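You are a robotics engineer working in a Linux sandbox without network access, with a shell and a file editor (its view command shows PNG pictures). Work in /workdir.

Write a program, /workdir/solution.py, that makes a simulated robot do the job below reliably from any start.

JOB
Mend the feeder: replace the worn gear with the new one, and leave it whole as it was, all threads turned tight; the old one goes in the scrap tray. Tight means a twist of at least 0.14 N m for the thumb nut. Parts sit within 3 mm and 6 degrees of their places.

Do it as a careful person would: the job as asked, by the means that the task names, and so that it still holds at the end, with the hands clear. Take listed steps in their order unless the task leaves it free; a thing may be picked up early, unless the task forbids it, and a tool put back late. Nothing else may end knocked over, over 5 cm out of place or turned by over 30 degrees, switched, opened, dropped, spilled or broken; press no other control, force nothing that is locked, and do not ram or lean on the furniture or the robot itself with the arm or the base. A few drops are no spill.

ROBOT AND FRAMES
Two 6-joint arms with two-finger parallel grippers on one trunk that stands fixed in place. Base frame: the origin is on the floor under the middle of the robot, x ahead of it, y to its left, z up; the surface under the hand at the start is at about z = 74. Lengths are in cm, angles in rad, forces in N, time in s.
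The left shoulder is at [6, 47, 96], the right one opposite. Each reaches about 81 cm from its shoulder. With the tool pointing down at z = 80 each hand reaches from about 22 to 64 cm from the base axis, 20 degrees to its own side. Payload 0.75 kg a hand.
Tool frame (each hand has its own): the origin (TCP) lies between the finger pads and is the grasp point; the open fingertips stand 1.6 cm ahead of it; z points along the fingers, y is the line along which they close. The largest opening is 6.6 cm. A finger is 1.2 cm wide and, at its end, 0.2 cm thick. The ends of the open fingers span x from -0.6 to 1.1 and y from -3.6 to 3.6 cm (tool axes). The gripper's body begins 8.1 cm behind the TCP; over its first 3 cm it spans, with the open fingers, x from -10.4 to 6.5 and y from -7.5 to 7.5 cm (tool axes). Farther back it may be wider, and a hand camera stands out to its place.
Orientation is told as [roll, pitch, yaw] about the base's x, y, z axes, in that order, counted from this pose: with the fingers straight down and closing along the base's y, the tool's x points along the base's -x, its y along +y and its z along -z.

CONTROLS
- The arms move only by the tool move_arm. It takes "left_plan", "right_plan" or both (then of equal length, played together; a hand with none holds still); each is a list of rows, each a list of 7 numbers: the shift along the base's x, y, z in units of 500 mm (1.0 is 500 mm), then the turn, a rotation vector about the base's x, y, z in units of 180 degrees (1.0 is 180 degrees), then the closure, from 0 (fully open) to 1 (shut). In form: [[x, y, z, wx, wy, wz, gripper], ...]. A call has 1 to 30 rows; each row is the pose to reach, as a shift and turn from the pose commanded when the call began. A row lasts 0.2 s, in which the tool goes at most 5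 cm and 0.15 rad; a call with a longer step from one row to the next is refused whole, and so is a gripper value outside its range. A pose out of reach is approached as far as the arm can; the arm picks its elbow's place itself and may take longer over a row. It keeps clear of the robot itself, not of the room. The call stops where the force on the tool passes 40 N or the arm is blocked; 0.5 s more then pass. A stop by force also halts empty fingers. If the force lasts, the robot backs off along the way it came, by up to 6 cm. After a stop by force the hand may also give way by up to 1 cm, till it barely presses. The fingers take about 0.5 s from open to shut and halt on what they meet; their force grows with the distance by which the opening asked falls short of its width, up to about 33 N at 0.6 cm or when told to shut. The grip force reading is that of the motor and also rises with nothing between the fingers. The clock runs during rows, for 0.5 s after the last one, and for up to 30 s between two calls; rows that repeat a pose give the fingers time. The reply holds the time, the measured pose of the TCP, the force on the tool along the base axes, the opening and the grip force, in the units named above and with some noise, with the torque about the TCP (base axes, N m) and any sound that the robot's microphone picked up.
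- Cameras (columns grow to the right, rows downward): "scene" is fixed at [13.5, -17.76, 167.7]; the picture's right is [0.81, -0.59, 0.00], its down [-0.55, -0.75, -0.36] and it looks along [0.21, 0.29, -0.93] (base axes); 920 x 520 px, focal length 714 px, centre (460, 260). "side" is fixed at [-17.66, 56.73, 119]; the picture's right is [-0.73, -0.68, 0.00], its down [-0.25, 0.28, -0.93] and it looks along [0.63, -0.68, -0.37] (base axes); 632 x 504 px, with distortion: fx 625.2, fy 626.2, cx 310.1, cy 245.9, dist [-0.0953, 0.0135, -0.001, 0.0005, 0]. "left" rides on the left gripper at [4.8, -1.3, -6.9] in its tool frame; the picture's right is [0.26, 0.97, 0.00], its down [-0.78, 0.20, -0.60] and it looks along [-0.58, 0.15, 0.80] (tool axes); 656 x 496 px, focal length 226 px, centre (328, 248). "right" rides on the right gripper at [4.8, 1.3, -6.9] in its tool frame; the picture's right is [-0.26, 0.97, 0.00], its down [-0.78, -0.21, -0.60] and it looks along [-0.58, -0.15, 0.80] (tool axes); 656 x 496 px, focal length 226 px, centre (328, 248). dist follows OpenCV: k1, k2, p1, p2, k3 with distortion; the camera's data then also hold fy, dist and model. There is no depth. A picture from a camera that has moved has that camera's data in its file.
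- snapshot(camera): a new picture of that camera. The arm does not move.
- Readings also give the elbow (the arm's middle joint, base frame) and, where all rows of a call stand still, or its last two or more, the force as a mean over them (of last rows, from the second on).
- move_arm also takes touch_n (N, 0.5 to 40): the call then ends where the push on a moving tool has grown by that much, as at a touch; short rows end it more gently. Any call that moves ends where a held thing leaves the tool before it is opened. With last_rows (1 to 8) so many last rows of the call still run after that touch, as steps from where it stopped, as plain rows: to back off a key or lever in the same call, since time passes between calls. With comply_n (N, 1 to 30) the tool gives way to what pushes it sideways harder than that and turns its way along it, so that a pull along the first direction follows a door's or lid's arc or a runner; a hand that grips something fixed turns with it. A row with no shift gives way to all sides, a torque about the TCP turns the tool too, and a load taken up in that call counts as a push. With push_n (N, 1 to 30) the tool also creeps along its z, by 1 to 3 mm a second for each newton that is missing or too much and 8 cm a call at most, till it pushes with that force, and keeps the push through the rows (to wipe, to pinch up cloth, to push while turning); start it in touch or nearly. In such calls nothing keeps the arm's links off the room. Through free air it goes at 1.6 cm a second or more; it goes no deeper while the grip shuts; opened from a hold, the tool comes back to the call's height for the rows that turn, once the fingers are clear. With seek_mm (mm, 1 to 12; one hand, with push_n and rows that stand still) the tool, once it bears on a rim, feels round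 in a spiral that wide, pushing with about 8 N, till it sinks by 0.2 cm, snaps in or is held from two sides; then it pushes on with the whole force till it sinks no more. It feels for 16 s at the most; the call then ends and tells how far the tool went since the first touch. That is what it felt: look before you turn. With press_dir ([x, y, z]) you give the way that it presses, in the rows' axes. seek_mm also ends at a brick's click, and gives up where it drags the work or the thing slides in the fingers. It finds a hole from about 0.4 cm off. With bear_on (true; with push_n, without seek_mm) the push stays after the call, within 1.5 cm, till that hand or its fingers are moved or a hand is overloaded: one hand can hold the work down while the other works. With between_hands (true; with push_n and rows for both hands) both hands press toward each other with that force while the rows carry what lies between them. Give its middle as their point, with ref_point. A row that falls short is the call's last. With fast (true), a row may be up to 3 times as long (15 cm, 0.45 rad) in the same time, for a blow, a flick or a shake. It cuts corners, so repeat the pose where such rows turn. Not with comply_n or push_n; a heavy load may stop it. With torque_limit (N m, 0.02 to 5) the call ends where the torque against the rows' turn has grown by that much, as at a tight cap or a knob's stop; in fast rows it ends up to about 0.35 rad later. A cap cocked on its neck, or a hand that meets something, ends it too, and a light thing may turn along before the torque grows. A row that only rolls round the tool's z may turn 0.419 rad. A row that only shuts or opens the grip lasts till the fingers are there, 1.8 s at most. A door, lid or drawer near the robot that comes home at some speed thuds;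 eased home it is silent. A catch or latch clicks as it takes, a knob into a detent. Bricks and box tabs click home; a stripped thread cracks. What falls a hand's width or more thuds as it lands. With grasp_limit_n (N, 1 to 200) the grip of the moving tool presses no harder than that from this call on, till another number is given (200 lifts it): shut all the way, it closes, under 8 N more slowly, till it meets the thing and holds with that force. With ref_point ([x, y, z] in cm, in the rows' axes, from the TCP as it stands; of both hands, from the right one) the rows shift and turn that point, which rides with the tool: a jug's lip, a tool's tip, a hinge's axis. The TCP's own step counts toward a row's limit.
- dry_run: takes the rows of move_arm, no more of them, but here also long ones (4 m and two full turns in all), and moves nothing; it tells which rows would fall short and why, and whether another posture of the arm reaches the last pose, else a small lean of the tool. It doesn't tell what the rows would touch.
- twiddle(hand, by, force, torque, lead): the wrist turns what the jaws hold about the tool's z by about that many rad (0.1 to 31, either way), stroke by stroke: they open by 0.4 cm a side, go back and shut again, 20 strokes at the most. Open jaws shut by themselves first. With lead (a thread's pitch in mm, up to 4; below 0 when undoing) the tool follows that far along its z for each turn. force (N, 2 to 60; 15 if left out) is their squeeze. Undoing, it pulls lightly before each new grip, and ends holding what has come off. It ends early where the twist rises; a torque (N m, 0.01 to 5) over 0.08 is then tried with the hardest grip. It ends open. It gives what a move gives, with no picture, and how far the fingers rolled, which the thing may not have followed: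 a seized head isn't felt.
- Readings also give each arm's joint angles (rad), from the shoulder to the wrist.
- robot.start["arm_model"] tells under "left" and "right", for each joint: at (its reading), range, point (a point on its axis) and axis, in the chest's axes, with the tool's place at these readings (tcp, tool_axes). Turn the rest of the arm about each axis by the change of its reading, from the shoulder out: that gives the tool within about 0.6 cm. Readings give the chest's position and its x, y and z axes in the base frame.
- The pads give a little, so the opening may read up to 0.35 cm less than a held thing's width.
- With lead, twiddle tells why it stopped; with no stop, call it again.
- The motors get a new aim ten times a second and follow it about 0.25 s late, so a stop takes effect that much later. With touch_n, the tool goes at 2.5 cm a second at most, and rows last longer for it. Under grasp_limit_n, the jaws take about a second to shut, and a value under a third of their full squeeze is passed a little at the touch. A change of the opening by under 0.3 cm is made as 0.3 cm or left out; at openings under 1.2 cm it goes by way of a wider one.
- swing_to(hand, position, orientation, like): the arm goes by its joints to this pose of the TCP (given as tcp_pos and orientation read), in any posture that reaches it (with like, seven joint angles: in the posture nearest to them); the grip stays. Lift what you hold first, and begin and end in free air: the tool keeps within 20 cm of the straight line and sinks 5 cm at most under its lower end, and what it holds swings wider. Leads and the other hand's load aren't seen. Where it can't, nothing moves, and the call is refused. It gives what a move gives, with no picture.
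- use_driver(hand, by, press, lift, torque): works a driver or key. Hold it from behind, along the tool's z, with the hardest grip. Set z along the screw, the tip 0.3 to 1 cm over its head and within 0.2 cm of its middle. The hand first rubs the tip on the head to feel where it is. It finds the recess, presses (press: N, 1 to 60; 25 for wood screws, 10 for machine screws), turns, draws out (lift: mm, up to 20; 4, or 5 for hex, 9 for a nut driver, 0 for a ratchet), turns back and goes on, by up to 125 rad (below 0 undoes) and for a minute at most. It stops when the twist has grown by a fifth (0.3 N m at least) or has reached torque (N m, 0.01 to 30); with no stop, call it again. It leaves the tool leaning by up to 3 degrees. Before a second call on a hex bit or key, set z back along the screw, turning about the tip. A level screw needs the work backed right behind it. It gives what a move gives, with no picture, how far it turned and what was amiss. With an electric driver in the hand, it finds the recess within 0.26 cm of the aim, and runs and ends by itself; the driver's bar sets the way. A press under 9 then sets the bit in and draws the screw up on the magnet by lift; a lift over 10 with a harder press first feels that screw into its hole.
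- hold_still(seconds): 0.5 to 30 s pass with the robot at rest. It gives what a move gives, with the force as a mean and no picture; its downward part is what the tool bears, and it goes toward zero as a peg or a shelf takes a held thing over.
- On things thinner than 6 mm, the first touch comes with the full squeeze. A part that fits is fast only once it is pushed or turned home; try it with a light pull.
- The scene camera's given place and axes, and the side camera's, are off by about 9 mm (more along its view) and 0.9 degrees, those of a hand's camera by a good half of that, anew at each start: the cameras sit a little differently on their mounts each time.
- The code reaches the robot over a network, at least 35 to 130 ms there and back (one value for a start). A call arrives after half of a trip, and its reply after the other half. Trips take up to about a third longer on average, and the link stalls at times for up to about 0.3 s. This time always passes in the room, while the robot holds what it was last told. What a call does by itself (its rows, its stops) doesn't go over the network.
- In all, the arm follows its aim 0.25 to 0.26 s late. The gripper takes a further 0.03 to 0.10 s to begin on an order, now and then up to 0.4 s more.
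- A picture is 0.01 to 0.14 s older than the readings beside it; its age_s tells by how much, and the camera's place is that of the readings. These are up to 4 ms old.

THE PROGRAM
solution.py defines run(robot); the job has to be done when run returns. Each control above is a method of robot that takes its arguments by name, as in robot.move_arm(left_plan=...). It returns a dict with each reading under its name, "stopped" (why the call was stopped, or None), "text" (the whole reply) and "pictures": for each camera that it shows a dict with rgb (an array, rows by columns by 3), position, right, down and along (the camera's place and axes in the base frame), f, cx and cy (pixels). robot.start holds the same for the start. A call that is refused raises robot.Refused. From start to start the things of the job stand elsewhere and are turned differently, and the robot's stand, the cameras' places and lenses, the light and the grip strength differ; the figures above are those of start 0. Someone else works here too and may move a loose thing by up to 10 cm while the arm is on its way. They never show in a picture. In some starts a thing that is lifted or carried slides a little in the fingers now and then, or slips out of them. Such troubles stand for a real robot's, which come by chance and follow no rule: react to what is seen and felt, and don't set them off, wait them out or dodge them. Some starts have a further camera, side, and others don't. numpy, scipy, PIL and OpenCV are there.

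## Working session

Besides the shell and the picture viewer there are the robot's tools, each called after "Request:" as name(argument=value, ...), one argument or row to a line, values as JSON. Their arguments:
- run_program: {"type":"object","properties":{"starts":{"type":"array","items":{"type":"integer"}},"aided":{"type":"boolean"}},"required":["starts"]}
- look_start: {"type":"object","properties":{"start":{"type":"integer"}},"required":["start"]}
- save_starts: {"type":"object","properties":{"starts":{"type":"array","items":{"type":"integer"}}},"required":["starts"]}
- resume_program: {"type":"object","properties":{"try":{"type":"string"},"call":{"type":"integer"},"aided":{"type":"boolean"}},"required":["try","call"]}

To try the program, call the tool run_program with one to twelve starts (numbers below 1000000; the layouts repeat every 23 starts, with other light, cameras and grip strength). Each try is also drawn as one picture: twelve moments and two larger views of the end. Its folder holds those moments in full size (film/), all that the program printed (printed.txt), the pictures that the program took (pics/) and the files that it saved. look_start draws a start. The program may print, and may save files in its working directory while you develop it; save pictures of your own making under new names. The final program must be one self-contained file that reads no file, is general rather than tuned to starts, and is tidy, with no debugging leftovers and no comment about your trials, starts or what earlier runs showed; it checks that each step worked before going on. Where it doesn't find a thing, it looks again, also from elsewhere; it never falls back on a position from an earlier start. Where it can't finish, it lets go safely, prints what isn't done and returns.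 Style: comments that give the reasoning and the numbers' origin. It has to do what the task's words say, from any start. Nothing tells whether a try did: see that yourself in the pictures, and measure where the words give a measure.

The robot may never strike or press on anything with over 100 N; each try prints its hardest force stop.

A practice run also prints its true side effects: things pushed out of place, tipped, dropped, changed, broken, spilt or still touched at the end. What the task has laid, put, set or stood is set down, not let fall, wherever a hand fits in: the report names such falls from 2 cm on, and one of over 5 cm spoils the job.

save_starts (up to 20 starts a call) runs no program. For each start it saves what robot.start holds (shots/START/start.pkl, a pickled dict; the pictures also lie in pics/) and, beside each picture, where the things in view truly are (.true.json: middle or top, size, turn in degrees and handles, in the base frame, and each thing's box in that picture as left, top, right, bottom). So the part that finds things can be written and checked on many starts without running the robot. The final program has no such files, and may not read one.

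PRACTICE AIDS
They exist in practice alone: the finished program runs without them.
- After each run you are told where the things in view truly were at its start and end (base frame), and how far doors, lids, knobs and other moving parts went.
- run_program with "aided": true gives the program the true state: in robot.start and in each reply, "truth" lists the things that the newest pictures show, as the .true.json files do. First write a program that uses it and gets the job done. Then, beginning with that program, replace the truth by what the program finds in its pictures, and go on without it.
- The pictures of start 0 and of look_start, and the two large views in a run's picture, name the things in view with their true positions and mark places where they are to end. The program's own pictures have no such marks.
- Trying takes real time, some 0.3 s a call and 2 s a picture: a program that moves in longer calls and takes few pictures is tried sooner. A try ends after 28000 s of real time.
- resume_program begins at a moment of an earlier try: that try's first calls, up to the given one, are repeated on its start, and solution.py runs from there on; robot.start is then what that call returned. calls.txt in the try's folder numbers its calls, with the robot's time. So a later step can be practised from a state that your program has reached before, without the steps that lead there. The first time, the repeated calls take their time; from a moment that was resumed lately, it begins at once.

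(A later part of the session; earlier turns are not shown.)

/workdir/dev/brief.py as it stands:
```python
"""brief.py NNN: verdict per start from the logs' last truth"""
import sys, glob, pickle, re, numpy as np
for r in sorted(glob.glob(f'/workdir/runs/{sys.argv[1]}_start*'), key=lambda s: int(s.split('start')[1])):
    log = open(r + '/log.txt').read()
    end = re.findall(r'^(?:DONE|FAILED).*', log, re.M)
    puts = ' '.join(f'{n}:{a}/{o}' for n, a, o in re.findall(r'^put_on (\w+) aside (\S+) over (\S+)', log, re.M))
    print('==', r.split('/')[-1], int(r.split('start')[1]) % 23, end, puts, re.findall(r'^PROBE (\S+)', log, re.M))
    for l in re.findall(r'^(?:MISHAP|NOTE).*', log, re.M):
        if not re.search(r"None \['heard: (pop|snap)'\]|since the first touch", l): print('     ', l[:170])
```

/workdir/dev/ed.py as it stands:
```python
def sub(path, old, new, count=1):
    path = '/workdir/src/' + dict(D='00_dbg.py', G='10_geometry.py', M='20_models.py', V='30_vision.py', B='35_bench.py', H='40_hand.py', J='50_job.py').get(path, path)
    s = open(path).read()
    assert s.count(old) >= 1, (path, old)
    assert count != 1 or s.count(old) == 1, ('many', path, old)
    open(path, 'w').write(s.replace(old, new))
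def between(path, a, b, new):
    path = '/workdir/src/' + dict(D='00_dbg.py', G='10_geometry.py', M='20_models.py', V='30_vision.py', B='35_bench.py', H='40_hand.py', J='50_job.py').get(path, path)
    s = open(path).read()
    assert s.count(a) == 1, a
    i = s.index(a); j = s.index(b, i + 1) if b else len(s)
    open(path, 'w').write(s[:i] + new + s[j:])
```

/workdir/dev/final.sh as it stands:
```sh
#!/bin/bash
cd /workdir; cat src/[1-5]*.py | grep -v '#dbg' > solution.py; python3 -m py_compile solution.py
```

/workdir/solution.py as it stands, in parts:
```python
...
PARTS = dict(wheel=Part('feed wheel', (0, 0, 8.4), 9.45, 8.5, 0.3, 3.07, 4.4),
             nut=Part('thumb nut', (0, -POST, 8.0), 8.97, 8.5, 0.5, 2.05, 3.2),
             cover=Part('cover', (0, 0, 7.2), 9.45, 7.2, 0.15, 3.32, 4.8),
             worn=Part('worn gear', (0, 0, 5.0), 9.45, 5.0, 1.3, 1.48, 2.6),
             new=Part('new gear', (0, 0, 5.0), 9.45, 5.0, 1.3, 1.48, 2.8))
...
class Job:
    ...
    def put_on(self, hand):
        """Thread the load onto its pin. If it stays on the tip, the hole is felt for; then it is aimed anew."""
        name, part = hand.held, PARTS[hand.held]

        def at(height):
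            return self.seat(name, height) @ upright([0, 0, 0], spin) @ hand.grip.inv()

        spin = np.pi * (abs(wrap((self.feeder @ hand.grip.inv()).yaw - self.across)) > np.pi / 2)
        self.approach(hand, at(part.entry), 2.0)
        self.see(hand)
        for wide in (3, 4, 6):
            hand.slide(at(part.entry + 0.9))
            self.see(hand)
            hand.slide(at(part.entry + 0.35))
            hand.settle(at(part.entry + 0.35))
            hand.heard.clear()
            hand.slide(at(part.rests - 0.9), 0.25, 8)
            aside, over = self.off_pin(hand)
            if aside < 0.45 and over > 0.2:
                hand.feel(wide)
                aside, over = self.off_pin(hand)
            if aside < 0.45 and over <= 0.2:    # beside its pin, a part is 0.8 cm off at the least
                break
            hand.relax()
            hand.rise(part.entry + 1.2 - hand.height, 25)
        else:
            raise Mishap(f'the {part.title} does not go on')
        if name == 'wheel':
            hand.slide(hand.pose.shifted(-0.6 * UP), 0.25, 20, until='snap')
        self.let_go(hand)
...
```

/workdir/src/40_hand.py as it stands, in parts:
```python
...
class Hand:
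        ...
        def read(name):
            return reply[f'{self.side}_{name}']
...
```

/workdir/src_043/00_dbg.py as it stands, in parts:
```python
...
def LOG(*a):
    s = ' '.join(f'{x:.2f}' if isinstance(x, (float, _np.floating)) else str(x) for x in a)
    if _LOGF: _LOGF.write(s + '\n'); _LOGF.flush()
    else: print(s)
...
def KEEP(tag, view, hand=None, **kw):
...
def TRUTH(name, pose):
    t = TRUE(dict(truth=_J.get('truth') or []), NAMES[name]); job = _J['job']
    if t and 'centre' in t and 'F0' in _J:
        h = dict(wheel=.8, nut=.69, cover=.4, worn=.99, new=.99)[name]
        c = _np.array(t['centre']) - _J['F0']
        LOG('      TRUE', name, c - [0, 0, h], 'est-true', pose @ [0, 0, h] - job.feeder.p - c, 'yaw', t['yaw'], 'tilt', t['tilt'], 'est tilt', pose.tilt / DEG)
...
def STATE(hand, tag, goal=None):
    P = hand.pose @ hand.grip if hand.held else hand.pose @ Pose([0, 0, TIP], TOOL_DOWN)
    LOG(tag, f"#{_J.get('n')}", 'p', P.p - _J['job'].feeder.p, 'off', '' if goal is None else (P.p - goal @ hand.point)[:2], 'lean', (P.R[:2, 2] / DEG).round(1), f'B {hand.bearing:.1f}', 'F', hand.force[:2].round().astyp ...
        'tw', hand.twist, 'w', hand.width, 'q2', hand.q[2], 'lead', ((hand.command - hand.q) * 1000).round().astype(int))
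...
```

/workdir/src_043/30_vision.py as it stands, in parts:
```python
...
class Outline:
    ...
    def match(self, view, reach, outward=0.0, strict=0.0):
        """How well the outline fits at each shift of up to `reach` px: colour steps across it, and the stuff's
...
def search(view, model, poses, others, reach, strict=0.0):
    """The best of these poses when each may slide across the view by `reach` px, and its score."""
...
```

Request:
run_program(
  starts=[2028,1200,1203,1204,1206,1209,1212,1214],
  aided=true,
)

```text
start 2028: the program ran to its end; ended at 724 s after 706 calls; force stops 0; side effects: none; picture: runs/045_start2028/film.png
truly, at the start (base frame, cm): new gear middle [27.4, 14.5, 75.4], turned -111.0 degrees; feeder cover middle [41.0, 0.0, 81.6], turned -90.0 degrees; thumb nut middle [41.0, -3.3, 82.7], turned -90.0 degrees; feed wheel middle [41.0, 0.0, 83.2], turned -90.0 degrees; worn gear middle [41.0, 0.0, 80.0], turned -90.0 degrees; scrap tray top [40.6, -13.6, 74.4], turned -106.0 degrees; spares dish middle [27.4, 14.5, 74.6], turned -111.0 degrees; blue fuse middle [37.5, 30.2, 75.8], turned -90.0 degrees; terminal block middle [43.0, 30.2, 75.8], turned -90.0 degrees; scrap tray middle [40.6, -13.6, 75.1], turned -106.0 degrees; red fuse middle [37.5, 35.8, 75.8], turned -90.0 degrees; module stand middle [43.0, 33.0, 74.7], turned -90.0 degrees; terminal block middle [43.0, 35.8, 75.8], turned -90.0 degrees; memory card middle [48.5, 33.0, 76.2], turned -90.0 degrees; feeder leaflet middle [61.7, -0.4, 87.3], turned -90.0 degrees
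truly, at the end (base frame, cm): new gear middle [41.0, 0.0, 80.0], turned -112.0 degrees; feeder cover middle [41.0, 0.0, 81.6], turned -90.0 degrees; thumb nut middle [41.0, -3.3, 82.7], turned 93.0 degrees; feed wheel middle [41.0, 0.0, 83.2], turned -91.0 degrees; worn gear middle [40.5, -13.5, 75.4], turned -91.0 degrees; scrap tray top [40.7, -13.6, 74.4], turned -106.0 degrees; fan bridge middle [27.0, 54.0, 74.7], turned -87.0 degrees; red fuse middle [37.5, 35.8, 75.8], turned -90.0 degrees; terminal block middle [43.0, 35.8, 75.8], turned -90.0 degrees; blue fuse middle [37.5, 30.2, 75.8], turned -90.0 degrees; printer controller middle [43.5, 54.0, 76.5], turned -90.0 degrees; terminal block middle [43.0, 30.2, 75.8], turned -90.0 degrees; module stand middle [43.0, 33.0, 74.7], turned -90.0 degrees; memory card middle [48.5, 33.0, 76.2], turned -90.0 degrees; stepper driver middle [38.5, 71.6, 75.7], turned -86.0 degrees; stepper driver middle [43.9, 71.6, 75.7], turned -98.0 degrees

start 1200: the program ran to its end; ended at 750 s after 722 calls; force stops 0; side effects: none; picture: runs/045_start1200/film.png
truly, at the start (base frame, cm): new gear middle [27.4, 14.5, 75.4], turned -111.0 degrees; feeder cover middle [41.0, 0.0, 81.6], turned -90.0 degrees; thumb nut middle [41.0, -3.3, 82.7], turned -90.0 degrees; feed wheel middle [41.0, 0.0, 83.2], turned -90.0 degrees; worn gear middle [41.0, 0.0, 80.0], turned -90.0 degrees; scrap tray top [40.6, -13.6, 74.4], turned -106.0 degrees; scrap tray middle [40.6, -13.6, 75.1], turned -106.0 degrees; spares dish middle [27.4, 14.5, 74.6], turned -111.0 degrees; blue fuse middle [37.5, 30.2, 75.8], turned -90.0 degrees; terminal block middle [43.0, 30.2, 75.8], turned -90.0 degrees; feeder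 leaflet middle [61.7, -0.4, 87.3], turned -90.0 degrees; red fuse middle [37.5, 35.8, 75.8], turned -90.0 degrees; module stand middle [43.0, 33.0, 74.7], turned -90.0 degrees; terminal block middle [43.0, 35.8, 75.8], turned -90.0 degrees; memory card middle [48.5, 33.0, 76.2], turned -90.0 degrees
truly, at the end (base frame, cm): new gear middle [41.0, 0.0, 80.0], turned -111.0 degrees; feeder cover middle [41.0, 0.0, 81.6], turned -90.0 degrees; thumb nut middle [41.0, -3.3, 82.7], turned 91.0 degrees; feed wheel middle [41.0, 0.0, 83.2], turned -91.0 degrees; worn gear middle [40.4, -13.7, 75.4], turned -93.0 degrees; scrap tray top [40.7, -13.5, 74.4], turned -106.0 degrees; fan bridge middle [27.0, 54.0, 74.7], turned -87.0 degrees; red fuse middle [37.5, 35.8, 75.8], turned -90.0 degrees; blue fuse middle [37.5, 30.2, 75.8], turned -90.0 degrees; terminal block middle [43.0, 35.8, 75.8], turned -90.0 degrees; printer controller middle [43.5, 54.0, 76.5], turned -90.0 degrees; terminal block middle [43.0, 30.2, 75.8], turned -90.0 degrees; module stand middle [43.0, 33.0, 74.7], turned -90.0 degrees; memory card middle [48.5, 33.0, 76.2], turned -90.0 degrees; stepper driver middle [38.5, 71.6, 75.7], turned -86.0 degrees; stepper driver middle [43.9, 71.6, 75.7], turned -98.0 degrees

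start 1203: the program ran to its end; ended at 744 s after 726 calls; force stops 0; side effects: none; picture: runs/045_start1203/film.png
truly, at the start (base frame, cm): new gear middle [36.7, 10.0, 75.4], turned -57.0 degrees; feeder cover middle [46.0, -5.0, 81.6], turned -90.0 degrees; thumb nut middle [46.0, -8.3, 82.7], turned -90.0 degrees; feed wheel middle [46.0, -5.0, 83.2], turned -90.0 degrees; worn gear middle [46.0, -5.0, 80.0], turned -90.0 degrees; scrap tray top [41.6, -19.6, 74.4], turned 142.0 degrees; scrap tray middle [41.6, -19.6, 75.1], turned 142.0 degrees; spares dish middle [36.7, 10.0, 74.6], turned -57.0 degrees; blue fuse middle [42.5, 25.2, 75.8], turned -90.0 degrees; feeder leaflet middle [66.2, -10.9, 87.3], turned -92.0 degrees; terminal block middle [48.0, 25.2, 75.8], turned -90.0 degrees; red fuse middle [42.5, 30.8, 75.8], turned -90.0 degrees; module stand middle [48.0, 28.0, 74.7], turned -90.0 degrees; terminal block middle [48.0, 30.8, 75.8], turned -90.0 degrees; memory card middle [53.5, 28.0, 76.2], turned -90.0 degrees
truly, at the end (base frame, cm): new gear middle [46.0, -5.0, 80.0], turned -59.0 degrees; feeder cover middle [45.9, -5.0, 81.6], turned -90.0 degrees; thumb nut middle [46.0, -8.3, 82.7], turned 94.0 degrees; feed wheel middle [46.0, -5.0, 83.2], turned -91.0 degrees; worn gear middle [41.6, -19.4, 75.4], turned -90.0 degrees; scrap tray top [41.6, -19.6, 74.4], turned 142.0 degrees; fan bridge middle [32.0, 49.0, 74.7], turned -87.0 degrees; red fuse middle [42.5, 30.8, 75.8], turned -90.0 degrees; printer controller middle [48.5, 49.0, 76.5], turned -90.0 degrees; blue fuse middle [42.5, 25.2, 75.8], turned -90.0 degrees; terminal block middle [48.0, 30.8, 75.8], turned -90.0 degrees; stepper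 driver middle [43.5, 66.6, 75.7], turned -86.0 degrees; module stand middle [48.0, 28.0, 74.7], turned -90.0 degrees; terminal block middle [48.0, 25.2, 75.8], turned -90.0 degrees; memory card middle [53.5, 28.0, 76.2], turned -90.0 degrees; scrap tray middle [41.6, -19.6, 75.1], turned 142.0 degrees

start 1204: the program ran to its end; ended at 812 s after 750 calls; force stops 0; side effects: none; picture: runs/045_start1204/film.png
truly, at the start (base frame, cm): new gear middle [30.3, 11.9, 75.4], turned -108.0 degrees; feeder cover middle [41.0, 0.0, 81.6], turned -90.0 degrees; thumb nut middle [41.0, -3.3, 82.7], turned -90.0 degrees; feed wheel middle [41.0, 0.0, 83.2], turned -90.0 degrees; worn gear middle [41.0, 0.0, 80.0], turned -90.0 degrees; scrap tray top [35.7, -16.1, 74.4], turned -76.0 degrees; scrap tray middle [35.7, -16.1, 75.1], turned -76.0 degrees; spares dish middle [30.3, 11.9, 74.6], turned -108.0 degrees; blue fuse middle [37.5, 30.2, 75.8], turned -90.0 degrees; feeder leaflet middle [66.6, 1.1, 87.3], turned -89.0 degrees; terminal block middle [43.0, 30.2, 75.8], turned -90.0 degrees; red fuse middle [37.5, 35.8, 75.8], turned -90.0 degrees; module stand middle [43.0, 33.0, 74.7], turned -90.0 degrees; terminal block middle [43.0, 35.8, 75.8], turned -90.0 degrees; memory card middle [48.5, 33.0, 76.2], turned -90.0 degrees
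truly, at the end (base frame, cm): new gear middle [41.0, 0.0, 80.0], turned -107.0 degrees; feeder cover middle [41.0, 0.0, 81.6], turned -90.0 degrees; thumb nut middle [41.0, -3.3, 82.7], turned 93.0 degrees; feed wheel middle [41.0, 0.0, 83.2], turned -90.0 degrees; worn gear middle [35.6, -16.0, 75.4], turned -90.0 degrees; scrap tray top [35.8, -16.0, 74.4], turned -76.0 degrees; fan bridge middle [27.0, 54.0, 74.7], turned -87.0 degrees; red fuse middle [37.5, 35.8, 75.8], turned -90.0 degrees; blue fuse middle [37.5, 30.2, 75.8], turned -90.0 degrees; terminal block middle [43.0, 35.8, 75.8], turned -90.0 degrees; printer controller middle [43.5, 54.0, 76.5], turned -90.0 degrees; terminal block middle [43.0, 30.2, 75.8], turned -90.0 degrees; module stand middle [43.0, 33.0, 74.7], turned -90.0 degrees; memory card middle [48.5, 33.0, 76.2], turned -90.0 degrees; stepper driver middle [38.5, 71.6, 75.7], turned -86.0 degrees; scrap tray middle [35.8, -16.0, 75.1], turned -76.0 degrees

start 1206: the program ran to its end; ended at 804 s after 692 calls; force stops 0; side effects: none; picture: runs/045_start1206/film.png
truly, at the start (base frame, cm): new gear middle [32.7, 9.4, 75.4], turned -90.0 degrees; feeder cover middle [41.0, 0.0, 81.6], turned -90.0 degrees; thumb nut middle [41.0, -3.3, 82.7], turned -90.0 degrees; feed wheel middle [41.0, 0.0, 83.2], turned -90.0 degrees; worn gear middle [41.0, 0.0, 80.0], turned -90.0 degrees; scrap tray top [33.9, -18.2, 74.4], turned -60.0 degrees; scrap tray middle [33.9, -18.2, 75.1], turned -60.0 degrees; spares dish middle [32.7, 9.4, 74.6], turned -90.0 degrees; feeder leaflet middle [63.1, -2.3, 87.3], turned -99.0 degrees; blue fuse middle [37.5, 30.2, 75.8], turned -90.0 degrees; terminal block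 middle [43.0, 30.2, 75.8], turned -90.0 degrees; red fuse middle [37.5, 35.8, 75.8], turned -90.0 degrees; module stand middle [43.0, 33.0, 74.7], turned -90.0 degrees; memory card middle [48.5, 33.0, 76.2], turned -90.0 degrees
truly, at the end (base frame, cm): new gear middle [41.0, 0.0, 80.0], turned -90.0 degrees; feeder cover middle [41.0, 0.0, 81.6], turned -90.0 degrees; thumb nut middle [41.0, -3.3, 82.7], turned 78.0 degrees; feed wheel middle [41.0, 0.0, 83.2], turned -89.0 degrees; worn gear middle [33.9, -18.1, 75.4], turned -90.0 degrees; scrap tray top [33.9, -18.2, 74.4], turned -60.0 degrees; red fuse middle [37.5, 35.8, 75.8], turned -90.0 degrees; fan bridge middle [27.0, 54.0, 74.7], turned -87.0 degrees; terminal block middle [43.0, 35.8, 75.8], turned -90.0 degrees; blue fuse middle [37.5, 30.2, 75.8], turned -90.0 degrees; printer controller middle [43.5, 54.0, 76.5], turned -90.0 degrees; terminal block middle [43.0, 30.2, 75.8], turned -90.0 degrees; module stand middle [43.0, 33.0, 74.7], turned -90.0 degrees; memory card middle [48.5, 33.0, 76.2], turned -90.0 degrees; scrap tray middle [33.9, -18.2, 75.1], turned -60.0 degrees; antistatic pad middle [44.0, 74.0, 74.3], turned -90.0 degrees

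start 1209: the program ran to its end; ended at 750 s after 655 calls; force stops 0; side effects: none; picture: runs/045_start1209/film.png
truly, at the start (base frame, cm): new gear middle [28.9, 1.9, 75.4], turned -96.0 degrees; feeder cover middle [41.0, -5.0, 81.6], turned -90.0 degrees; thumb nut middle [41.0, -8.3, 82.7], turned -90.0 degrees; feed wheel middle [41.0, -5.0, 83.2], turned -90.0 degrees; worn gear middle [41.0, -5.0, 80.0], turned -90.0 degrees; scrap tray top [41.9, 7.6, 74.4], turned -66.0 degrees; blue fuse middle [37.5, 25.2, 75.8], turned -90.0 degrees; scrap tray middle [41.9, 7.6, 75.1], turned -66.0 degrees; terminal block middle [43.0, 25.2, 75.8], turned -90.0 degrees; spares dish middle [28.9, 1.9, 74.6], turned -96.0 degrees; red fuse middle [37.5, 30.8, 75.8], turned -90.0 degrees; terminal block middle [43.0, 30.8, 75.8], turned -90.0 degrees; module stand middle [43.0, 28.0, 74.7], turned -90.0 degrees; memory card middle [48.5, 28.0, 76.2], turned -90.0 degrees; feeder leaflet middle [65.1, -8.6, 87.3], turned -90.0 degrees; fan bridge middle [27.0, 49.0, 74.7], turned -87.0 degrees
truly, at the end (base frame, cm): new gear middle [41.0, -5.0, 80.0], turned -97.0 degrees; feeder cover middle [41.0, -5.0, 81.6], turned -90.0 degrees; thumb nut middle [41.0, -8.3, 82.7], turned 94.0 degrees; feed wheel middle [41.0, -5.0, 83.2], turned -91.0 degrees; worn gear middle [42.0, 7.4, 75.4], turned -90.0 degrees; scrap tray top [41.9, 7.6, 74.4], turned -66.0 degrees; fan bridge middle [27.0, 49.0, 74.7], turned -87.0 degrees; red fuse middle [37.5, 30.8, 75.8], turned -90.0 degrees; printer controller middle [43.5, 49.0, 76.5], turned -90.0 degrees; terminal block middle [43.0, 30.8, 75.8], turned -90.0 degrees; blue fuse middle [37.5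, 25.2, 75.8], turned -90.0 degrees; stepper driver middle [38.5, 66.6, 75.7], turned -86.0 degrees; module stand middle [43.0, 28.0, 74.7], turned -90.0 degrees; terminal block middle [43.0, 25.2, 75.8], turned -90.0 degrees; stepper driver middle [43.9, 66.6, 75.7], turned -98.0 degrees; memory card middle [48.5, 28.0, 76.2], turned -90.0 degrees

start 1212: the program ran to its end; ended at 837 s after 739 calls; force stops 0; side effects: none; picture: runs/045_start1212/film.png
truly, at the start (base frame, cm): new gear middle [41.0, 13.2, 75.4], turned -97.0 degrees; feeder cover middle [46.0, -5.0, 81.6], turned -90.0 degrees; thumb nut middle [46.0, -8.3, 82.7], turned -90.0 degrees; feed wheel middle [46.0, -5.0, 83.2], turned -90.0 degrees; worn gear middle [46.0, -5.0, 80.0], turned -90.0 degrees; scrap tray top [36.5, -4.7, 74.4], turned -72.0 degrees; spares dish middle [41.0, 13.2, 74.6], turned -97.0 degrees; scrap tray middle [36.5, -4.7, 75.1], turned -72.0 degrees; blue fuse middle [42.5, 25.2, 75.8], turned -90.0 degrees; terminal block middle [48.0, 25.2, 75.8], turned -90.0 degrees; red fuse middle [42.5, 30.8, 75.8], turned -90.0 degrees; module stand middle [48.0, 28.0, 74.7], turned -90.0 degrees; terminal block middle [48.0, 30.8, 75.8], turned -90.0 degrees; memory card middle [53.5, 28.0, 76.2], turned -90.0 degrees; feeder leaflet middle [67.7, -7.6, 87.3], turned -76.0 degrees
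truly, at the end (base frame, cm): new gear middle [46.0, -5.0, 80.0], turned -102.0 degrees; feeder cover middle [45.9, -5.0, 81.6], turned -90.0 degrees; thumb nut middle [46.0, -8.3, 82.7], turned 95.0 degrees; feed wheel middle [46.0, -5.0, 83.2], turned -94.0 degrees; worn gear middle [36.6, -4.5, 75.4], turned -152.0 degrees; scrap tray top [36.5, -4.7, 74.4], turned -72.0 degrees; fan bridge middle [32.0, 49.0, 74.7], turned -87.0 degrees; red fuse middle [42.5, 30.8, 75.8], turned -90.0 degrees; printer controller middle [48.5, 49.0, 76.5], turned -90.0 degrees; blue fuse middle [42.5, 25.2, 75.8], turned -90.0 degrees; terminal block middle [48.0, 30.8, 75.8], turned -90.0 degrees; module stand middle [48.0, 28.0, 74.7], turned -90.0 degrees; terminal block middle [48.0, 25.2, 75.8], turned -90.0 degrees; memory card middle [53.5, 28.0, 76.2], turned -90.0 degrees; spares dish middle [41.0, 13.3, 74.6], turned -97.0 degrees

start 1214: the program ran to its end; ended at 806 s after 710 calls; force stops 0; side effects: none; picture: runs/045_start1214/film.png
truly, at the start (base frame, cm): new gear middle [44.9, 24.4, 75.4], turned -72.0 degrees; feeder cover middle [46.0, 10.0, 81.6], turned -90.0 degrees; thumb nut middle [46.0, 6.7, 82.7], turned -90.0 degrees; feed wheel middle [46.0, 10.0, 83.2], turned -90.0 degrees; worn gear middle [46.0, 10.0, 80.0], turned -90.0 degrees; scrap tray top [49.6, -5.3, 74.4], turned -122.0 degrees; scrap tray middle [49.6, -5.3, 75.1], turned -122.0 degrees; spares dish middle [44.9, 24.4, 74.6], turned -72.0 degrees; blue fuse middle [42.5, 40.2, 75.8], turned -90.0 degrees; terminal block middle [48.0, 40.2, 75.8], turned -90.0 degrees; red fuse middle [42.5, 45.8, 75.8], turned -90.0 degrees; terminal block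 middle [48.0, 45.8, 75.8], turned -90.0 degrees; module stand middle [48.0, 43.0, 74.7], turned -90.0 degrees; memory card middle [53.5, 43.0, 76.2], turned -90.0 degrees
truly, at the end (base frame, cm): new gear middle [46.0, 10.0, 80.0], turned -72.0 degrees; feeder cover middle [46.0, 10.0, 81.6], turned -90.0 degrees; thumb nut middle [46.0, 6.7, 82.7], turned 172.0 degrees; feed wheel middle [46.0, 10.0, 83.2], turned -88.0 degrees; worn gear middle [48.8, -6.0, 75.4], turned -95.0 degrees; scrap tray top [49.7, -5.2, 74.4], turned -122.0 degrees; red fuse middle [42.5, 45.8, 75.8], turned -90.0 degrees; blue fuse middle [42.5, 40.2, 75.8], turned -90.0 degrees; terminal block middle [48.0, 45.8, 75.8], turned -90.0 degrees; terminal block middle [48.0, 40.2, 75.8], turned -90.0 degrees; fan bridge middle [32.0, 64.0, 74.7], turned -87.0 degrees; module stand middle [48.0, 43.0, 74.7], turned -90.0 degrees; memory card middle [53.5, 43.0, 76.2], turned -90.0 degrees; spares dish middle [44.9, 24.4, 74.6], turned -72.0 degrees; printer controller middle [48.5, 64.0, 76.5], turned -90.0 degrees
```

```bash
cd /workdir; dev/final.sh; awk 'length>120' solution.py; grep -c "dbg\|LOG\|KEEP\|TRUTH\|STATE\|open(" solution.py; python3 dev/brief.py 045; for d in runs/045_start*; do echo "== $d"; grep "^lay\|WORKER" $d/log.txt | cut -c1-170; grep "^stance \(new\|worn\)" $d/log.txt; done
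```

```text
0
== 045_start1200 4 ['DONE #722'] new:0.06/-0.03 cover:0.07/0.01 nut:0.06/-0.05 wheel:0.09/0.76 wheel:0.05/0.00 ['0.20']
== 045_start1203 7 ['DONE #726'] new:0.05/0.14 cover:0.05/0.04 nut:0.08/0.02 wheel:0.04/-0.02 ['0.18']
== 045_start1204 8 ['DONE #750'] new:0.06/0.00 cover:0.05/0.12 nut:0.02/-0.02 wheel:0.03/0.02 ['0.26']
== 045_start1206 10 ['DONE #692'] new:0.07/0.16 cover:0.06/0.09 nut:0.05/-0.02 wheel:0.04/-0.00 ['0.28']
== 045_start1209 13 ['DONE #655'] new:0.07/-0.05 cover:0.22/2.20 cover:0.09/0.01 nut:0.03/-0.06 wheel:0.08/0.03 ['0.23']
== 045_start1212 16 ['DONE #739'] new:0.07/0.22 new:0.05/0.22 new:0.07/0.22 new:0.03/0.11 cover:0.07/0.12 nut:0.07/-0.02 wheel:0.05/0.54 wheel:0.04/-0.09 ['0.19']
== 045_start1214 18 ['DONE #710'] new:0.07/-0.08 cover:0.07/-0.10 nut:0.12/0.21 nut:0.08/-0.08 wheel:0.03/-0.01 ['0.26']
== 045_start2028 4 ['DONE #706'] new:0.06/0.12 cover:0.07/0.04 nut:0.07/-0.09 wheel:0.03/0.01 ['0.22']
== runs/045_start1200
WORKER right [('left', np.float64(62.0), False), ('right', np.float64(58.6), True)]
lay wheel [-11.48  -2.93   0.  ] -89.23 lean 1.16 tilt 0.00 margin 2.00 False room 8.50 ways [49.91]
lay nut [-12.48   3.07   0.  ] -89.23 lean 0.17 tilt 0.00 margin 2.00 False room 6.05 ways [55.19]
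lay cover [-13.48 -10.93   0.  ] -89.23 lean 0.55 tilt 0.00 margin 2.00 False room 8.00 ways [42.09]
lay new [-13.48   7.07   0.  ] -89.23 lean 0.21 tilt 0.00 margin 2.00 False room 2.46 ways [44.85 58.53]
stance worn yaw -89.23 lean 0.65 to axis 0.65 room 1.98 cost 0.09
stance worn yaw -89.23 lean 0.07 to axis 0.07 room 1.97 cost 0.03
stance new yaw -89.23 lean 0.00 to axis 0.00 room 5.39 cost 0.00
stance new yaw -89.23 lean 0.00 to axis 0.00 room 1.86 cost 0.00
== runs/045_start1203
WORKER right [('left', np.float64(67.4), False), ('right', np.float64(57.7), True)]
lay wheel [-11.98  -2.98   0.  ] -90.27 lean 0.12 tilt 0.00 margin 2.00 False room 7.07 ways [47.9]
lay nut [-11.98   3.02   0.  ] -90.27 lean 0.17 tilt 0.00 margin 2.00 False room 6.67 ways [53.07]
lay cover [-16.98  -8.98   0.  ] -90.27 lean 0.16 tilt 0.00 margin 2.00 False room 7.25 ways [40.09]
lay new [-14.98   8.02   0.  ] -90.27 lean 0.09 tilt 0.00 margin 2.00 False room 4.45 ways [51.07 55.94]
stance worn yaw -90.27 lean 0.02 to axis 0.02 room 2.02 cost 0.00
stance worn yaw -90.27 lean 0.26 to axis 0.26 room 2.00 cost 0.05
stance new yaw -90.27 lean 0.00 to axis 0.00 room 3.58 cost 0.00
stance new yaw -90.27 lean 0.00 to axis 0.00 room 2.58 cost 0.00
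== runs/045_start1204
WORKER right [('left', np.float64(61.6), False), ('right', np.float64(58.7), True)]
lay wheel [-11.62  -3.01   0.  ] -91.80 lean 1.01 tilt 0.00 margin 2.00 False room 6.52 ways [49.89]
lay nut [-11.62   2.99   0.  ] -91.80 lean 0.30 tilt 0.00 margin 2.00 False room 4.27 ways [55.11]
lay cover [  7.38 -12.01   0.  ] -91.80 lean 0.39 tilt 0.00 margin 2.00 False room 6.80 ways [55.64]
lay new [-11.62  -7.01   0.  ] -91.80 lean 0.70 tilt 0.00 margin 2.00 False room 4.61 ways [58.91 46.4 ]
stance worn yaw -91.80 lean 0.41 to axis 0.41 room 2.00 cost 0.06
stance worn yaw -91.80 lean 0.11 to axis 0.11 room 1.95 cost 0.03
stance new yaw -91.80 lean 0.00 to axis 0.00 room 3.82 cost 0.00
stance new yaw -91.80 lean 0.00 to axis 0.00 room 2.27 cost 0.00
== runs/045_start1206
WORKER right [('left', np.float64(60.2), False), ('right', np.float64(58.4), True)]
lay wheel [-10.73  -3.37   0.  ] -180.56 lean 0.49 tilt 0.00 margin 2.00 False room 7.04 ways [50.01]
lay nut [  3.27 -13.37   0.  ] -90.56 lean 0.05 tilt 0.00 margin 2.00 False room 5.49 ways [50.91]
lay cover [-14.73  -8.37   0.  ] -90.56 lean 0.53 tilt 0.00 margin 2.00 False room 6.80 ways [43.63]
lay new [-11.73   1.63   0.  ] -90.56 lean 0.38 tilt 0.00 margin 2.00 False room 3.40 ways [50.53 54.  ]
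stance worn yaw -90.56 lean 0.14 to axis 0.14 room 1.95 cost 0.02
stance worn yaw -90.56 lean 0.36 to axis 0.36 room 1.93 cost 0.06
stance new yaw -90.56 lean 0.00 to axis 0.00 room 1.95 cost 0.00
stance new yaw -90.56 lean 0.00 to axis 0.00 room 2.28 cost 0.00
== runs/045_start1209
WORKER right [('left', np.float64(66.1), False), ('right', np.float64(54.8), True)]
lay wheel [-11.85  -3.78   0.  ] -88.98 lean 0.30 tilt 0.00 margin 2.00 False room 6.02 ways [44.75]
lay nut [-7.85 -9.78  0.  ] -178.98 lean 0.02 tilt 0.00 margin 2.00 False room 7.78 ways [42.05]
lay cover [ -0.85 -15.78   0.  ] -88.98 lean 0.15 tilt 0.00 margin 2.00 False room 8.78 ways [42.75]
lay worn [-11.85   0.22   0.  ] -88.98 lean 0.40 tilt 0.00 margin 2.00 False room 2.06 ways [57.27 48.28]
stance worn yaw -88.98 lean 0.00 to axis 0.00 room 2.27 cost 0.00
stance worn yaw -88.98 lean 0.57 to axis 0.57 room 1.94 cost 0.08
stance worn yaw -88.98 lean 0.24 to axis 0.24 room 1.86 cost 0.07
stance new yaw -88.98 lean 0.00 to axis 0.00 room 2.53 cost 0.00
== runs/045_start1212
WORKER right [('left', np.float64(67.7), False), ('right', np.float64(58.2), True)]
lay wheel [ -0.63 -13.6    0.  ] -91.54 lean 0.66 tilt 0.00 margin 2.00 False room 6.73 ways [48.48]
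lay nut [ -7.63 -11.6    0.  ] -91.54 lean 0.19 tilt 0.00 margin 2.00 False room 5.77 ways [44.65]
lay cover [ -6.63 -20.6    0.  ] -91.54 lean 0.01 tilt 0.00 margin 2.00 False room 8.13 ways [39.67]
lay new [-14.63  10.4    0.  ] -91.54 lean 0.74 tilt 0.00 margin 2.00 False room 5.53 ways [48.93 58.89]
stance worn yaw -151.54 lean 0.16 to axis 0.16 room 2.03 cost 1.07
stance worn yaw -151.54 lean 0.53 to axis 0.53 room 1.86 cost 1.21
stance new yaw -91.54 lean 0.00 to axis 0.00 room 4.21 cost 0.00
stance new yaw -91.54 lean 0.00 to axis 0.00 room 3.53 cost 0.00
== runs/045_start1214
WORKER left [('left', np.float64(56.3), True), ('right', np.float64(68.5), False)]
lay wheel [-10.77  -5.45   0.  ] -89.94 lean 0.15 tilt 0.00 margin 2.00 False room 6.82 ways [51.07]
lay nut [-11.77   0.55   0.  ] -89.94 lean 0.02 tilt 0.00 margin 2.00 False room 7.27 ways [45.75]
lay cover [-13.77   9.55   0.  ] -89.94 lean 0.03 tilt 0.00 margin 2.00 False room 8.25 ways [37.56]
lay worn [-12.77 -11.45   0.  ] -89.94 lean 0.31 tilt 0.00 margin 2.00 False room 9.01 ways [55.34 51.98]
stance worn yaw -89.94 lean 0.00 to axis 0.00 room 3.29 cost 0.00
stance worn yaw -104.94 lean 0.22 to axis 0.22 room 1.49 cost 0.34
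stance worn yaw -104.95 lean 1.19 to axis 1.19 room 1.54 cost 0.58
stance new yaw -89.94 lean 0.00 to axis 0.00 room 3.50 cost 0.00
== runs/045_start2028
WORKER right [('left', np.float64(62.6), False), ('right', np.float64(58.6), True)]
lay wheel [-11.36  -2.6    0.  ] -90.51 lean 0.53 tilt 0.00 margin 2.00 False room 7.32 ways [50.5]
lay nut [-11.36  -8.6    0.  ] -90.51 lean 0.22 tilt 0.00 margin 2.00 False room 5.52 ways [45.33]
lay cover [-13.36   4.4    0.  ] -90.51 lean 0.54 tilt 0.00 margin 2.00 False room 5.06 ways [55.98]
lay new [-15.36  -7.6    0.  ] -0.51 lean 0.44 tilt 0.00 margin 2.00 False room 6.50 ways [58.3  44.22]
stance worn yaw -90.51 lean 0.07 to axis 0.07 room 1.98 cost 0.01
stance worn yaw -90.51 lean 0.63 to axis 0.63 room 1.99 cost 0.10
stance new yaw -90.51 lean 0.00 to axis 0.00 room 4.51 cost 0.00
stance new yaw -0.51 lean 1.21 to axis 1.21 room 2.16 cost 0.17
```

```bash
cd /workdir; grep -n "^put_on new" -B7 -A3 runs/045_start1212/log.txt | cut -c1-190; python3 - <<'EOF'
import glob,re,numpy as np
rows=[]
for d in sorted(glob.glob('/workdir/runs/0[234]*_start*')):
    try: L=open(d+'/log.txt').read().split('\n')
    except OSError: continue
    for i,l in enumerate(L):
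        m=re.match(r'put_on (\w+) aside (\S+) over (\S+)',l)
        if m:
            t=[x for x in L[max(i-4,0):i] if 'TRUE '+m[1] in x]
            if t:
                z=float(re.search(r'\[(.*?)\]',t[-1])[1].split()[2])
                rows.append((m[1],float(m[2]),float(m[3]),z-dict(new=5,cover=7.2,nut=8.5,wheel=8.5)[m[1]],d.split('/')[-1]))
for n in ('new','cover','nut','wheel'):
    r=[x for x in rows if x[0]==n]
    seated=np.array([x[2] for x in r if x[3]<0.1]); 
    print(n,len(r),'seated: over pct',np.percentile(seated,[0,5,50,95,99,100]).round(2),'n',len(seated))
    print('   not seated (seen, true):',sorted((x[2],round(x[3],2)) for x in r if x[3]>=0.1))
EOF
```

```text
402-   step #341 p [ 0.04 -0.05  5.22] off [ 0.04 -0.05] lean [1.2 0.5] B 3.7 F [ 1 -2] tw 0.05 w 1.49 q2 0.70 lead [  6 -12  -3   3  -8   4]
403-   step #342 p [ 0.04 -0.03  5.05] off [ 0.04 -0.03] lean [1.1 0.4] B 5.4 F [4 3] tw 0.07 w 1.49 q2 0.71 lead [  7 -10  -4   3  -8   4]
404-   step #343 p [ 0.04 -0.03  5.04] off [ 0.04 -0.03] lean [1.1 0.4] B 8.1 F [5 4] tw 0.06 w 1.49 q2 0.71 lead [  7 -10   4   4 -17   4]
405-fixed right 18 0.81 217 [ 0.04 -0.02 -0.05] [ 0.04 -0.09 -0.12]
406-held new 0.84 52 [ 0.02  0.02 -0.13 -0.11 -0.91  0.01] | 0.84 53 [ 0.03  0.02 -0.11 -0.21  0.05  0.02]
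407-      TRUE new [0.   0.   5.01] est-true [-0.    0.09  0.21] yaw -99.00 tilt 0 est tilt 1.73
408-PIC k030_new_off_pin
409:put_on new aside 0.07 over 0.22
410-NOTE 345 right None ['the right tool went since the first touch: [-0.11, 0.0, -0.06]']
411-felt #345 p [ 0.11 -0.03  5.1 ] off  lean [-1.2  0.4] B 9.3 F [ 5 -1] tw -0.02 w 1.49 q2 0.81 lead [   0   44 -105   24   78  -95]
412-fixed right 18 0.85 231 [ 0.05  0.01 -0.06] [-0.05 -0.04 -0.18]
413-held new 0.84 51 [-0.05 -0.   -0.06  0.48 -0.86  0.02] | 0.85 52 [-0.06 -0.   -0.01  0.24  0.31 -0.05]
414-      TRUE new [0.   0.   5.01] est-true [-0.03  0.07  0.21] yaw -106.00 tilt 1 est tilt 1.28
415-PIC k031_new_off_pin
416:put_on new aside 0.05 over 0.22
417-   step #349 p [ 0.08 -0.05  5.24] off [ 0.01 -0.01] lean [-0.6  1.3] B -5.5 F [-1  0] tw 0.03 w 1.49 q2 0.81 lead [  1 -37 -13   1   5   1]
418-   step #350 p [ 0.06 -0.06  5.58] off [-0.01 -0.02] lean [-0.4  1.4] B -5.2 F [0 0] tw 0.02 w 1.49 q2 0.80 lead [  1 -42  -9   1   1   1]
419-   step #351 p [ 0.06 -0.07  5.84] off [-0.01 -0.04] lean [-0.3  1.5] B -4.8 F [1 2] tw -0.03 w 1.49 q2 0.79 lead [  2 -47  -6   0   0   2]
--
463-   step #392 p [ 0.07 -0.03  5.07] off [ 0.07 -0.03] lean [ 0.5 -0.5] B 3.3 F [-3 -5] tw -0.12 w 1.49 q2 0.81 lead [ 5 -7 -5  7  4 -6]
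464-   step #393 p [ 0.08 -0.03  5.07] off [ 0.08 -0.03] lean [ 0.5 -0.5] B 6.2 F [3 1] tw -0.04 w 1.49 q2 0.81 lead [ 5 -4 -2 10 -1 -8]
465-   step #394 p [ 0.07 -0.02  5.06] off [ 0.07 -0.02] lean [ 0.7 -0.6] B 8.5 F [-8 -8] tw -0.04 w 1.49 q2 0.80 lead [ 6 -3  4  9 -8 -7]
466-fixed right 18 0.87 231 [ 0.1   0.   -0.06] [ 0.01  0.03 -0.12]
467-held new 0.93 55 [ 0.    0.02 -0.09 -0.15 -1.47  0.02] | 0.92 54 [-0.01  0.01 -0.04 -0.34 -0.24  0.03]
468-      TRUE new [0.   0.   5.01] est-true [-0.04  0.06  0.21] yaw -102.00 tilt 1 est tilt 1.07
469-PIC k033_new_off_pin
470:put_on new aside 0.07 over 0.22
471-NOTE 396 right None ['the right tool went since the first touch: [0.05, -0.02, -0.15]']
472-felt #396 p [0.14 0.05 5.03] off  lean [ 0.4 -0.9] B 9.7 F [-1 -1] tw 0.02 w 1.49 q2 0.85 lead [ 14  18 -42 -15  39  59]
473-fixed right 19 0.89 218 [ 0.06  0.03 -0.03] [ 0.11 -0.18 -0.02]
474-held new 0.97 61 [-0.07 -0.02 -0.08 -0.15  0.19  0.01] | 0.95 60 [-0.04 -0.02 -0.09 -0.12  0.81  0.03]
475-      TRUE new [0.   0.   5.01] est-true [-0.02 -0.    0.1 ] yaw -101.00 tilt 0 est tilt 1.07
476-PIC k034_new_off_pin
477:put_on new aside 0.03 over 0.11
478-open #400 p [ 0.06 -0.16  6.01] off  lean [ 0.5 -4.9] B -0.1 F [-3 -3] tw -0.01 w 2.87 q2 0.85 lead [  1 -23 -10  -1  -2   1]
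479-   step #401 p [-0.05 -0.28  6.04] off [-0.11 -0.12] lean [ 0.8 -4.6] B -2.6 F [1 1] tw 0.02 w 2.87 q2 0.85 lead [  1 -37 -15  -1   1   2]
480-   step #402 p [-0.03 -0.27  6.3 ] off [-0.09 -0.1 ] lean [ 0.9 -4.6] B -5.1 F [0 2] tw 0.03 w 2.87 q2 0.84 lead [  1 -42 -12  -1  -3   3]
new 156 seated: over pct [-0.27 -0.16 -0.04  0.14  0.22  0.22] n 99
   not seated (seen, true): [(-0.35, 0.41), (0.13, 0.11), (0.32, 0.41), (0.44, 0.41), (0.57, 0.41), (0.86, 1.41), (1.91, 2.01), (2.69, 2.71), (2.77, 2.81), (3.02, 3.31), (3.17, 3.11), (3.25, 3.91), (3.58, 3.61), (3.63, 3.81), (3.74, 3.81), (3.8, 3.91), (3.89, 3.91), (3.92, 4.01), (3.95, 3.91), (3.96, 3.91), (3.97, 4.01), (4.0, 3.91), (4.01, 4.01), (4.02, 3.81), (4.02, 3.91), (4.02, 4.01), (4.03, 3.81), (4.03, 3.91), (4.04, 3.91), (4.06, 4.01), (4.07, 3.81), (4.08, 3.91), (4.08, 3.91), (4.09, 3.91), (4.1, 3.91), (4.1, 3.91), (4.1, 3.91), (4.12, 3.91), (4.14, 3.91), (4.15, 4.21), (4.15, 4.41), (4.16, 3.91), (4.16, 4.41), (4.17, 4.01), (4.2, 4.11), (4.21, 3.91), (4.23, 3.91), (4.23, 4.01), (4.25, 3.91), (4.25, 4.21), (4.27, 3.91), (4.34, 4.41), (4.35, 4.41), (4.35, 4.41), (4.37, 4.41), (4.38, 4.31), (4.45, 4.21)]
cover 113 seated: over pct [-0.1  -0.08 -0.01  0.1   0.12  0.17] n 93
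   not seated (seen, true): [(0.12, 0.2), (0.12, 0.2), (0.46, 0.5), (0.5, 0.6), (1.47, 1.5), (1.48, 1.5), (1.55, 1.6), (1.56, 1.5), (1.64, 1.6), (2.01, 2.1), (2.09, 2.1), (2.14, 2.2), (2.16, 2.2), (2.17, 2.2), (2.2, 2.2), (2.2, 2.2), (2.23, 2.2), (2.24, 2.2), (2.28, 2.2), (2.44, 2.2)]
nut 105 seated: over pct [-0.25 -0.17 -0.05  0.04  0.17  0.57] n 93
   not seated (seen, true): [(-0.08, 0.21), (0.11, 0.21), (0.13, 0.21), (0.16, 0.21), (0.2, 0.21), (0.21, 0.31), (0.22, 0.21), (0.32, 0.31), (0.33, 0.31), (0.39, 0.41), (0.41, 0.41), (0.45, 0.41)]
wheel 123 seated: over pct [-0.28 -0.06  0.01  0.11  0.15  0.17] n 89
   not seated (seen, true): [(0.16, 0.3), (0.54, 0.7), (0.59, 0.5), (0.66, 0.7), (0.68, 0.7), (0.72, 0.8), (0.73, 0.7), (0.73, 0.7), (0.75, 0.7), (0.76, 0.8), (0.76, 0.8), (0.78, 0.8), (0.79, 0.8), (0.81, 0.7), (0.82, 0.8), (0.85, 0.9), (0.86, 0.8), (0.86, 0.8), (0.87, 0.9), (0.88, 0.9), (0.88, 0.9), (0.89, 0.9), (0.89, 0.9), (0.9, 0.9), (0.9, 0.9), (0.9, 0.9), (0.91, 0.9), (0.91, 0.9), (0.91, 0.9), (0.93, 0.9), (0.94, 0.9), (0.96, 0.9), (0.98, 0.9), (1.48, 0.9)]
```

```bash
cd /workdir; python3 - <<'EOF'
import glob,re,numpy as np
for d in sorted(glob.glob('/workdir/runs/0[234]*_start*')):
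    try: L=open(d+'/log.txt').read().split('\n')
    except OSError: continue
    for i,l in enumerate(L):
        m=re.match(r'put_on (\w+) aside (\S+) over (\S+)',l)
        if m:
            t=[x for x in L[max(i-4,0):i] if 'TRUE '+m[1] in x]
            if t:
                z=float(re.search(r'\[(.*?)\]',t[-1])[1].split()[2])-dict(new=5,cover=7.2,nut=8.5,wheel=8.5)[m[1]]
                if m[1] in('new','cover') and 0.1<z<0.7 or m[1]=='nut' and z<0.1 and float(m[3])>0.3: print(d.split('/')[-1],i,l,'true',round(z,2), [x for x in L if x.startswith(('DONE','FAILED'))])
EOF
```

```text
025_start1043 354 put_on new aside 0.26 over 0.32 true 0.41 ['DONE #690']
027_start1052 347 put_on nut aside 0.08 over 0.57 true 0.01 ['FAILED all tries to fasten the thumb nut have failed']
028_start1060 401 put_on cover aside 0.09 over 0.50 true 0.6 ['DONE #609']
028_start1061 411 put_on cover aside 0.07 over 0.12 true 0.2 ['DONE #624']
031_start1082 410 put_on cover aside 0.02 over 0.12 true 0.2 ['DONE #627']
031_start1083 401 put_on cover aside 0.09 over 0.46 true 0.5 ['DONE #603']
037_start1117 404 put_on new aside 0.07 over 0.13 true 0.11 ['DONE #684']
039_start1148 588 put_on new aside 1.62 over 0.57 true 0.41 ['FAILED all tries to put on the cover have failed']
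039_start1148 1042 put_on new aside 1.62 over -0.35 true 0.41 ['FAILED all tries to put on the cover have failed']
039_start1148 1174 put_on new aside 1.57 over 0.44 true 0.41 ['FAILED all tries to put on the cover have failed']
```

```bash
cd /workdir/dev; cat > e46.py <<'EOF'
from ed import *
sub('J', """        name, part = hand.held, PARTS[hand.held]

        def at(height):
""", """        name, part = hand.held, PARTS[hand.held]
        down = 0.27 if name == 'new' else 0.2       # a seated part may look this high; little of the gear shows

        def at(height):
""")
sub('J', "            if aside < 0.45 and over > 0.2:\n", "            if aside < 0.45 and over > down:\n")
sub('J', "            if aside < 0.45 and over <= 0.2:    # beside", "            if aside < 0.45 and over <= down:   # beside")
EOF
python3 e46.py; cd ..; dev/final.sh; awk 'length>120' solution.py; grep -c "dbg\|LOG\|KEEP\|TRUTH\|STATE\|open(" solution.py; diff dev/final_043.py solution.py; cp solution.py dev/final_046.py; rm -rf src_046; cp -r src src_046
```

```text
0
733a734,737
>     def way_to(self, places):
>         """How far places are from the shoulder, seen from above."""
>         return np.linalg.norm((places - self.shoulder - self.error[12:])[..., :2], axis=-1)
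> 
1060a1065
>         self.laid_for = {}      # the hands that are to take a part from where it has been laid
1084a1090
>         self.laid_for.pop(name, None)
1442c1448
<         far = np.max([np.linalg.norm((grid - hand.shoulder)[:, :2], axis=1) for hand in reachers], axis=0)
---
>         far = np.max([hand.way_to(grid) for hand in reachers], axis=0)
1453a1460
>         On a crowded bench less will do, down to a spot that takes a lean of 25 degrees to reach.
1459,1460c1466,1469
<         wishes = ((2.0, LEAN, twice), (0.7, LEAN, twice), (0.7, LEAN, False), (0.7, 0.7 * LEAN, False))
<         for (margin, lean, again), (yaw, spot) in product(wishes, places):
---
>         wishes = ((2.0, LEAN, twice, 0), (0.7, LEAN, twice, 0), (0.7, LEAN, False, 3), (0.7, 0.7 * LEAN, False, 9))
>         for (margin, lean, again, stretch), (yaw, spot) in product(wishes, places):
>             if any(other.way_to(spot) > EASY_REACH + stretch for other in reachers):
>                 continue
1467a1477
>                 self.laid_for[name] = reachers
1499a1510
>         down = 0.27 if name == 'new' else 0.2       # a seated part may look this high; little of the gear shows
1515c1526
<             if aside < 0.45 and over > 0.2:
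---
>             if aside < 0.45 and over > down:
1518c1529
<             if aside < 0.45 and over <= 0.2:    # beside its pin, a part is 0.8 cm off at the least
---
>             if aside < 0.45 and over <= down:   # beside its pin, a part is 0.8 cm off at the least
1630c1641
<         The scene camera may be 3 cm off, and from 60 cm on each one more leans the tool by 3 degrees.
---
>         The scene camera may be 3 cm off, and from 59 cm on each one more leans the tool by 3 degrees.
1634c1645
<             return max(length(self.seat(name).p - hand.shoulder - hand.error[12:]) for name in ('nut', 'wheel'))
---
>             return max(hand.way_to(self.seat(name).p) for name in ('nut', 'wheel'))
1638c1649
<         if way(first) > max(60, way(second) - 3):
---
>         if way(first) > max(EASY_REACH, way(second) - 3):
1675c1686,1689
<         taker = self.worker if name in self.mounted else self.choose(self.loose[name].p, giver, 6 * DEG)
---
>         if name in self.mounted:
>             taker = self.worker
>         else:
>             taker = giver if giver in self.laid_for.get(name, ()) else self.choose(self.loose[name].p, giver, 6 * DEG)
```

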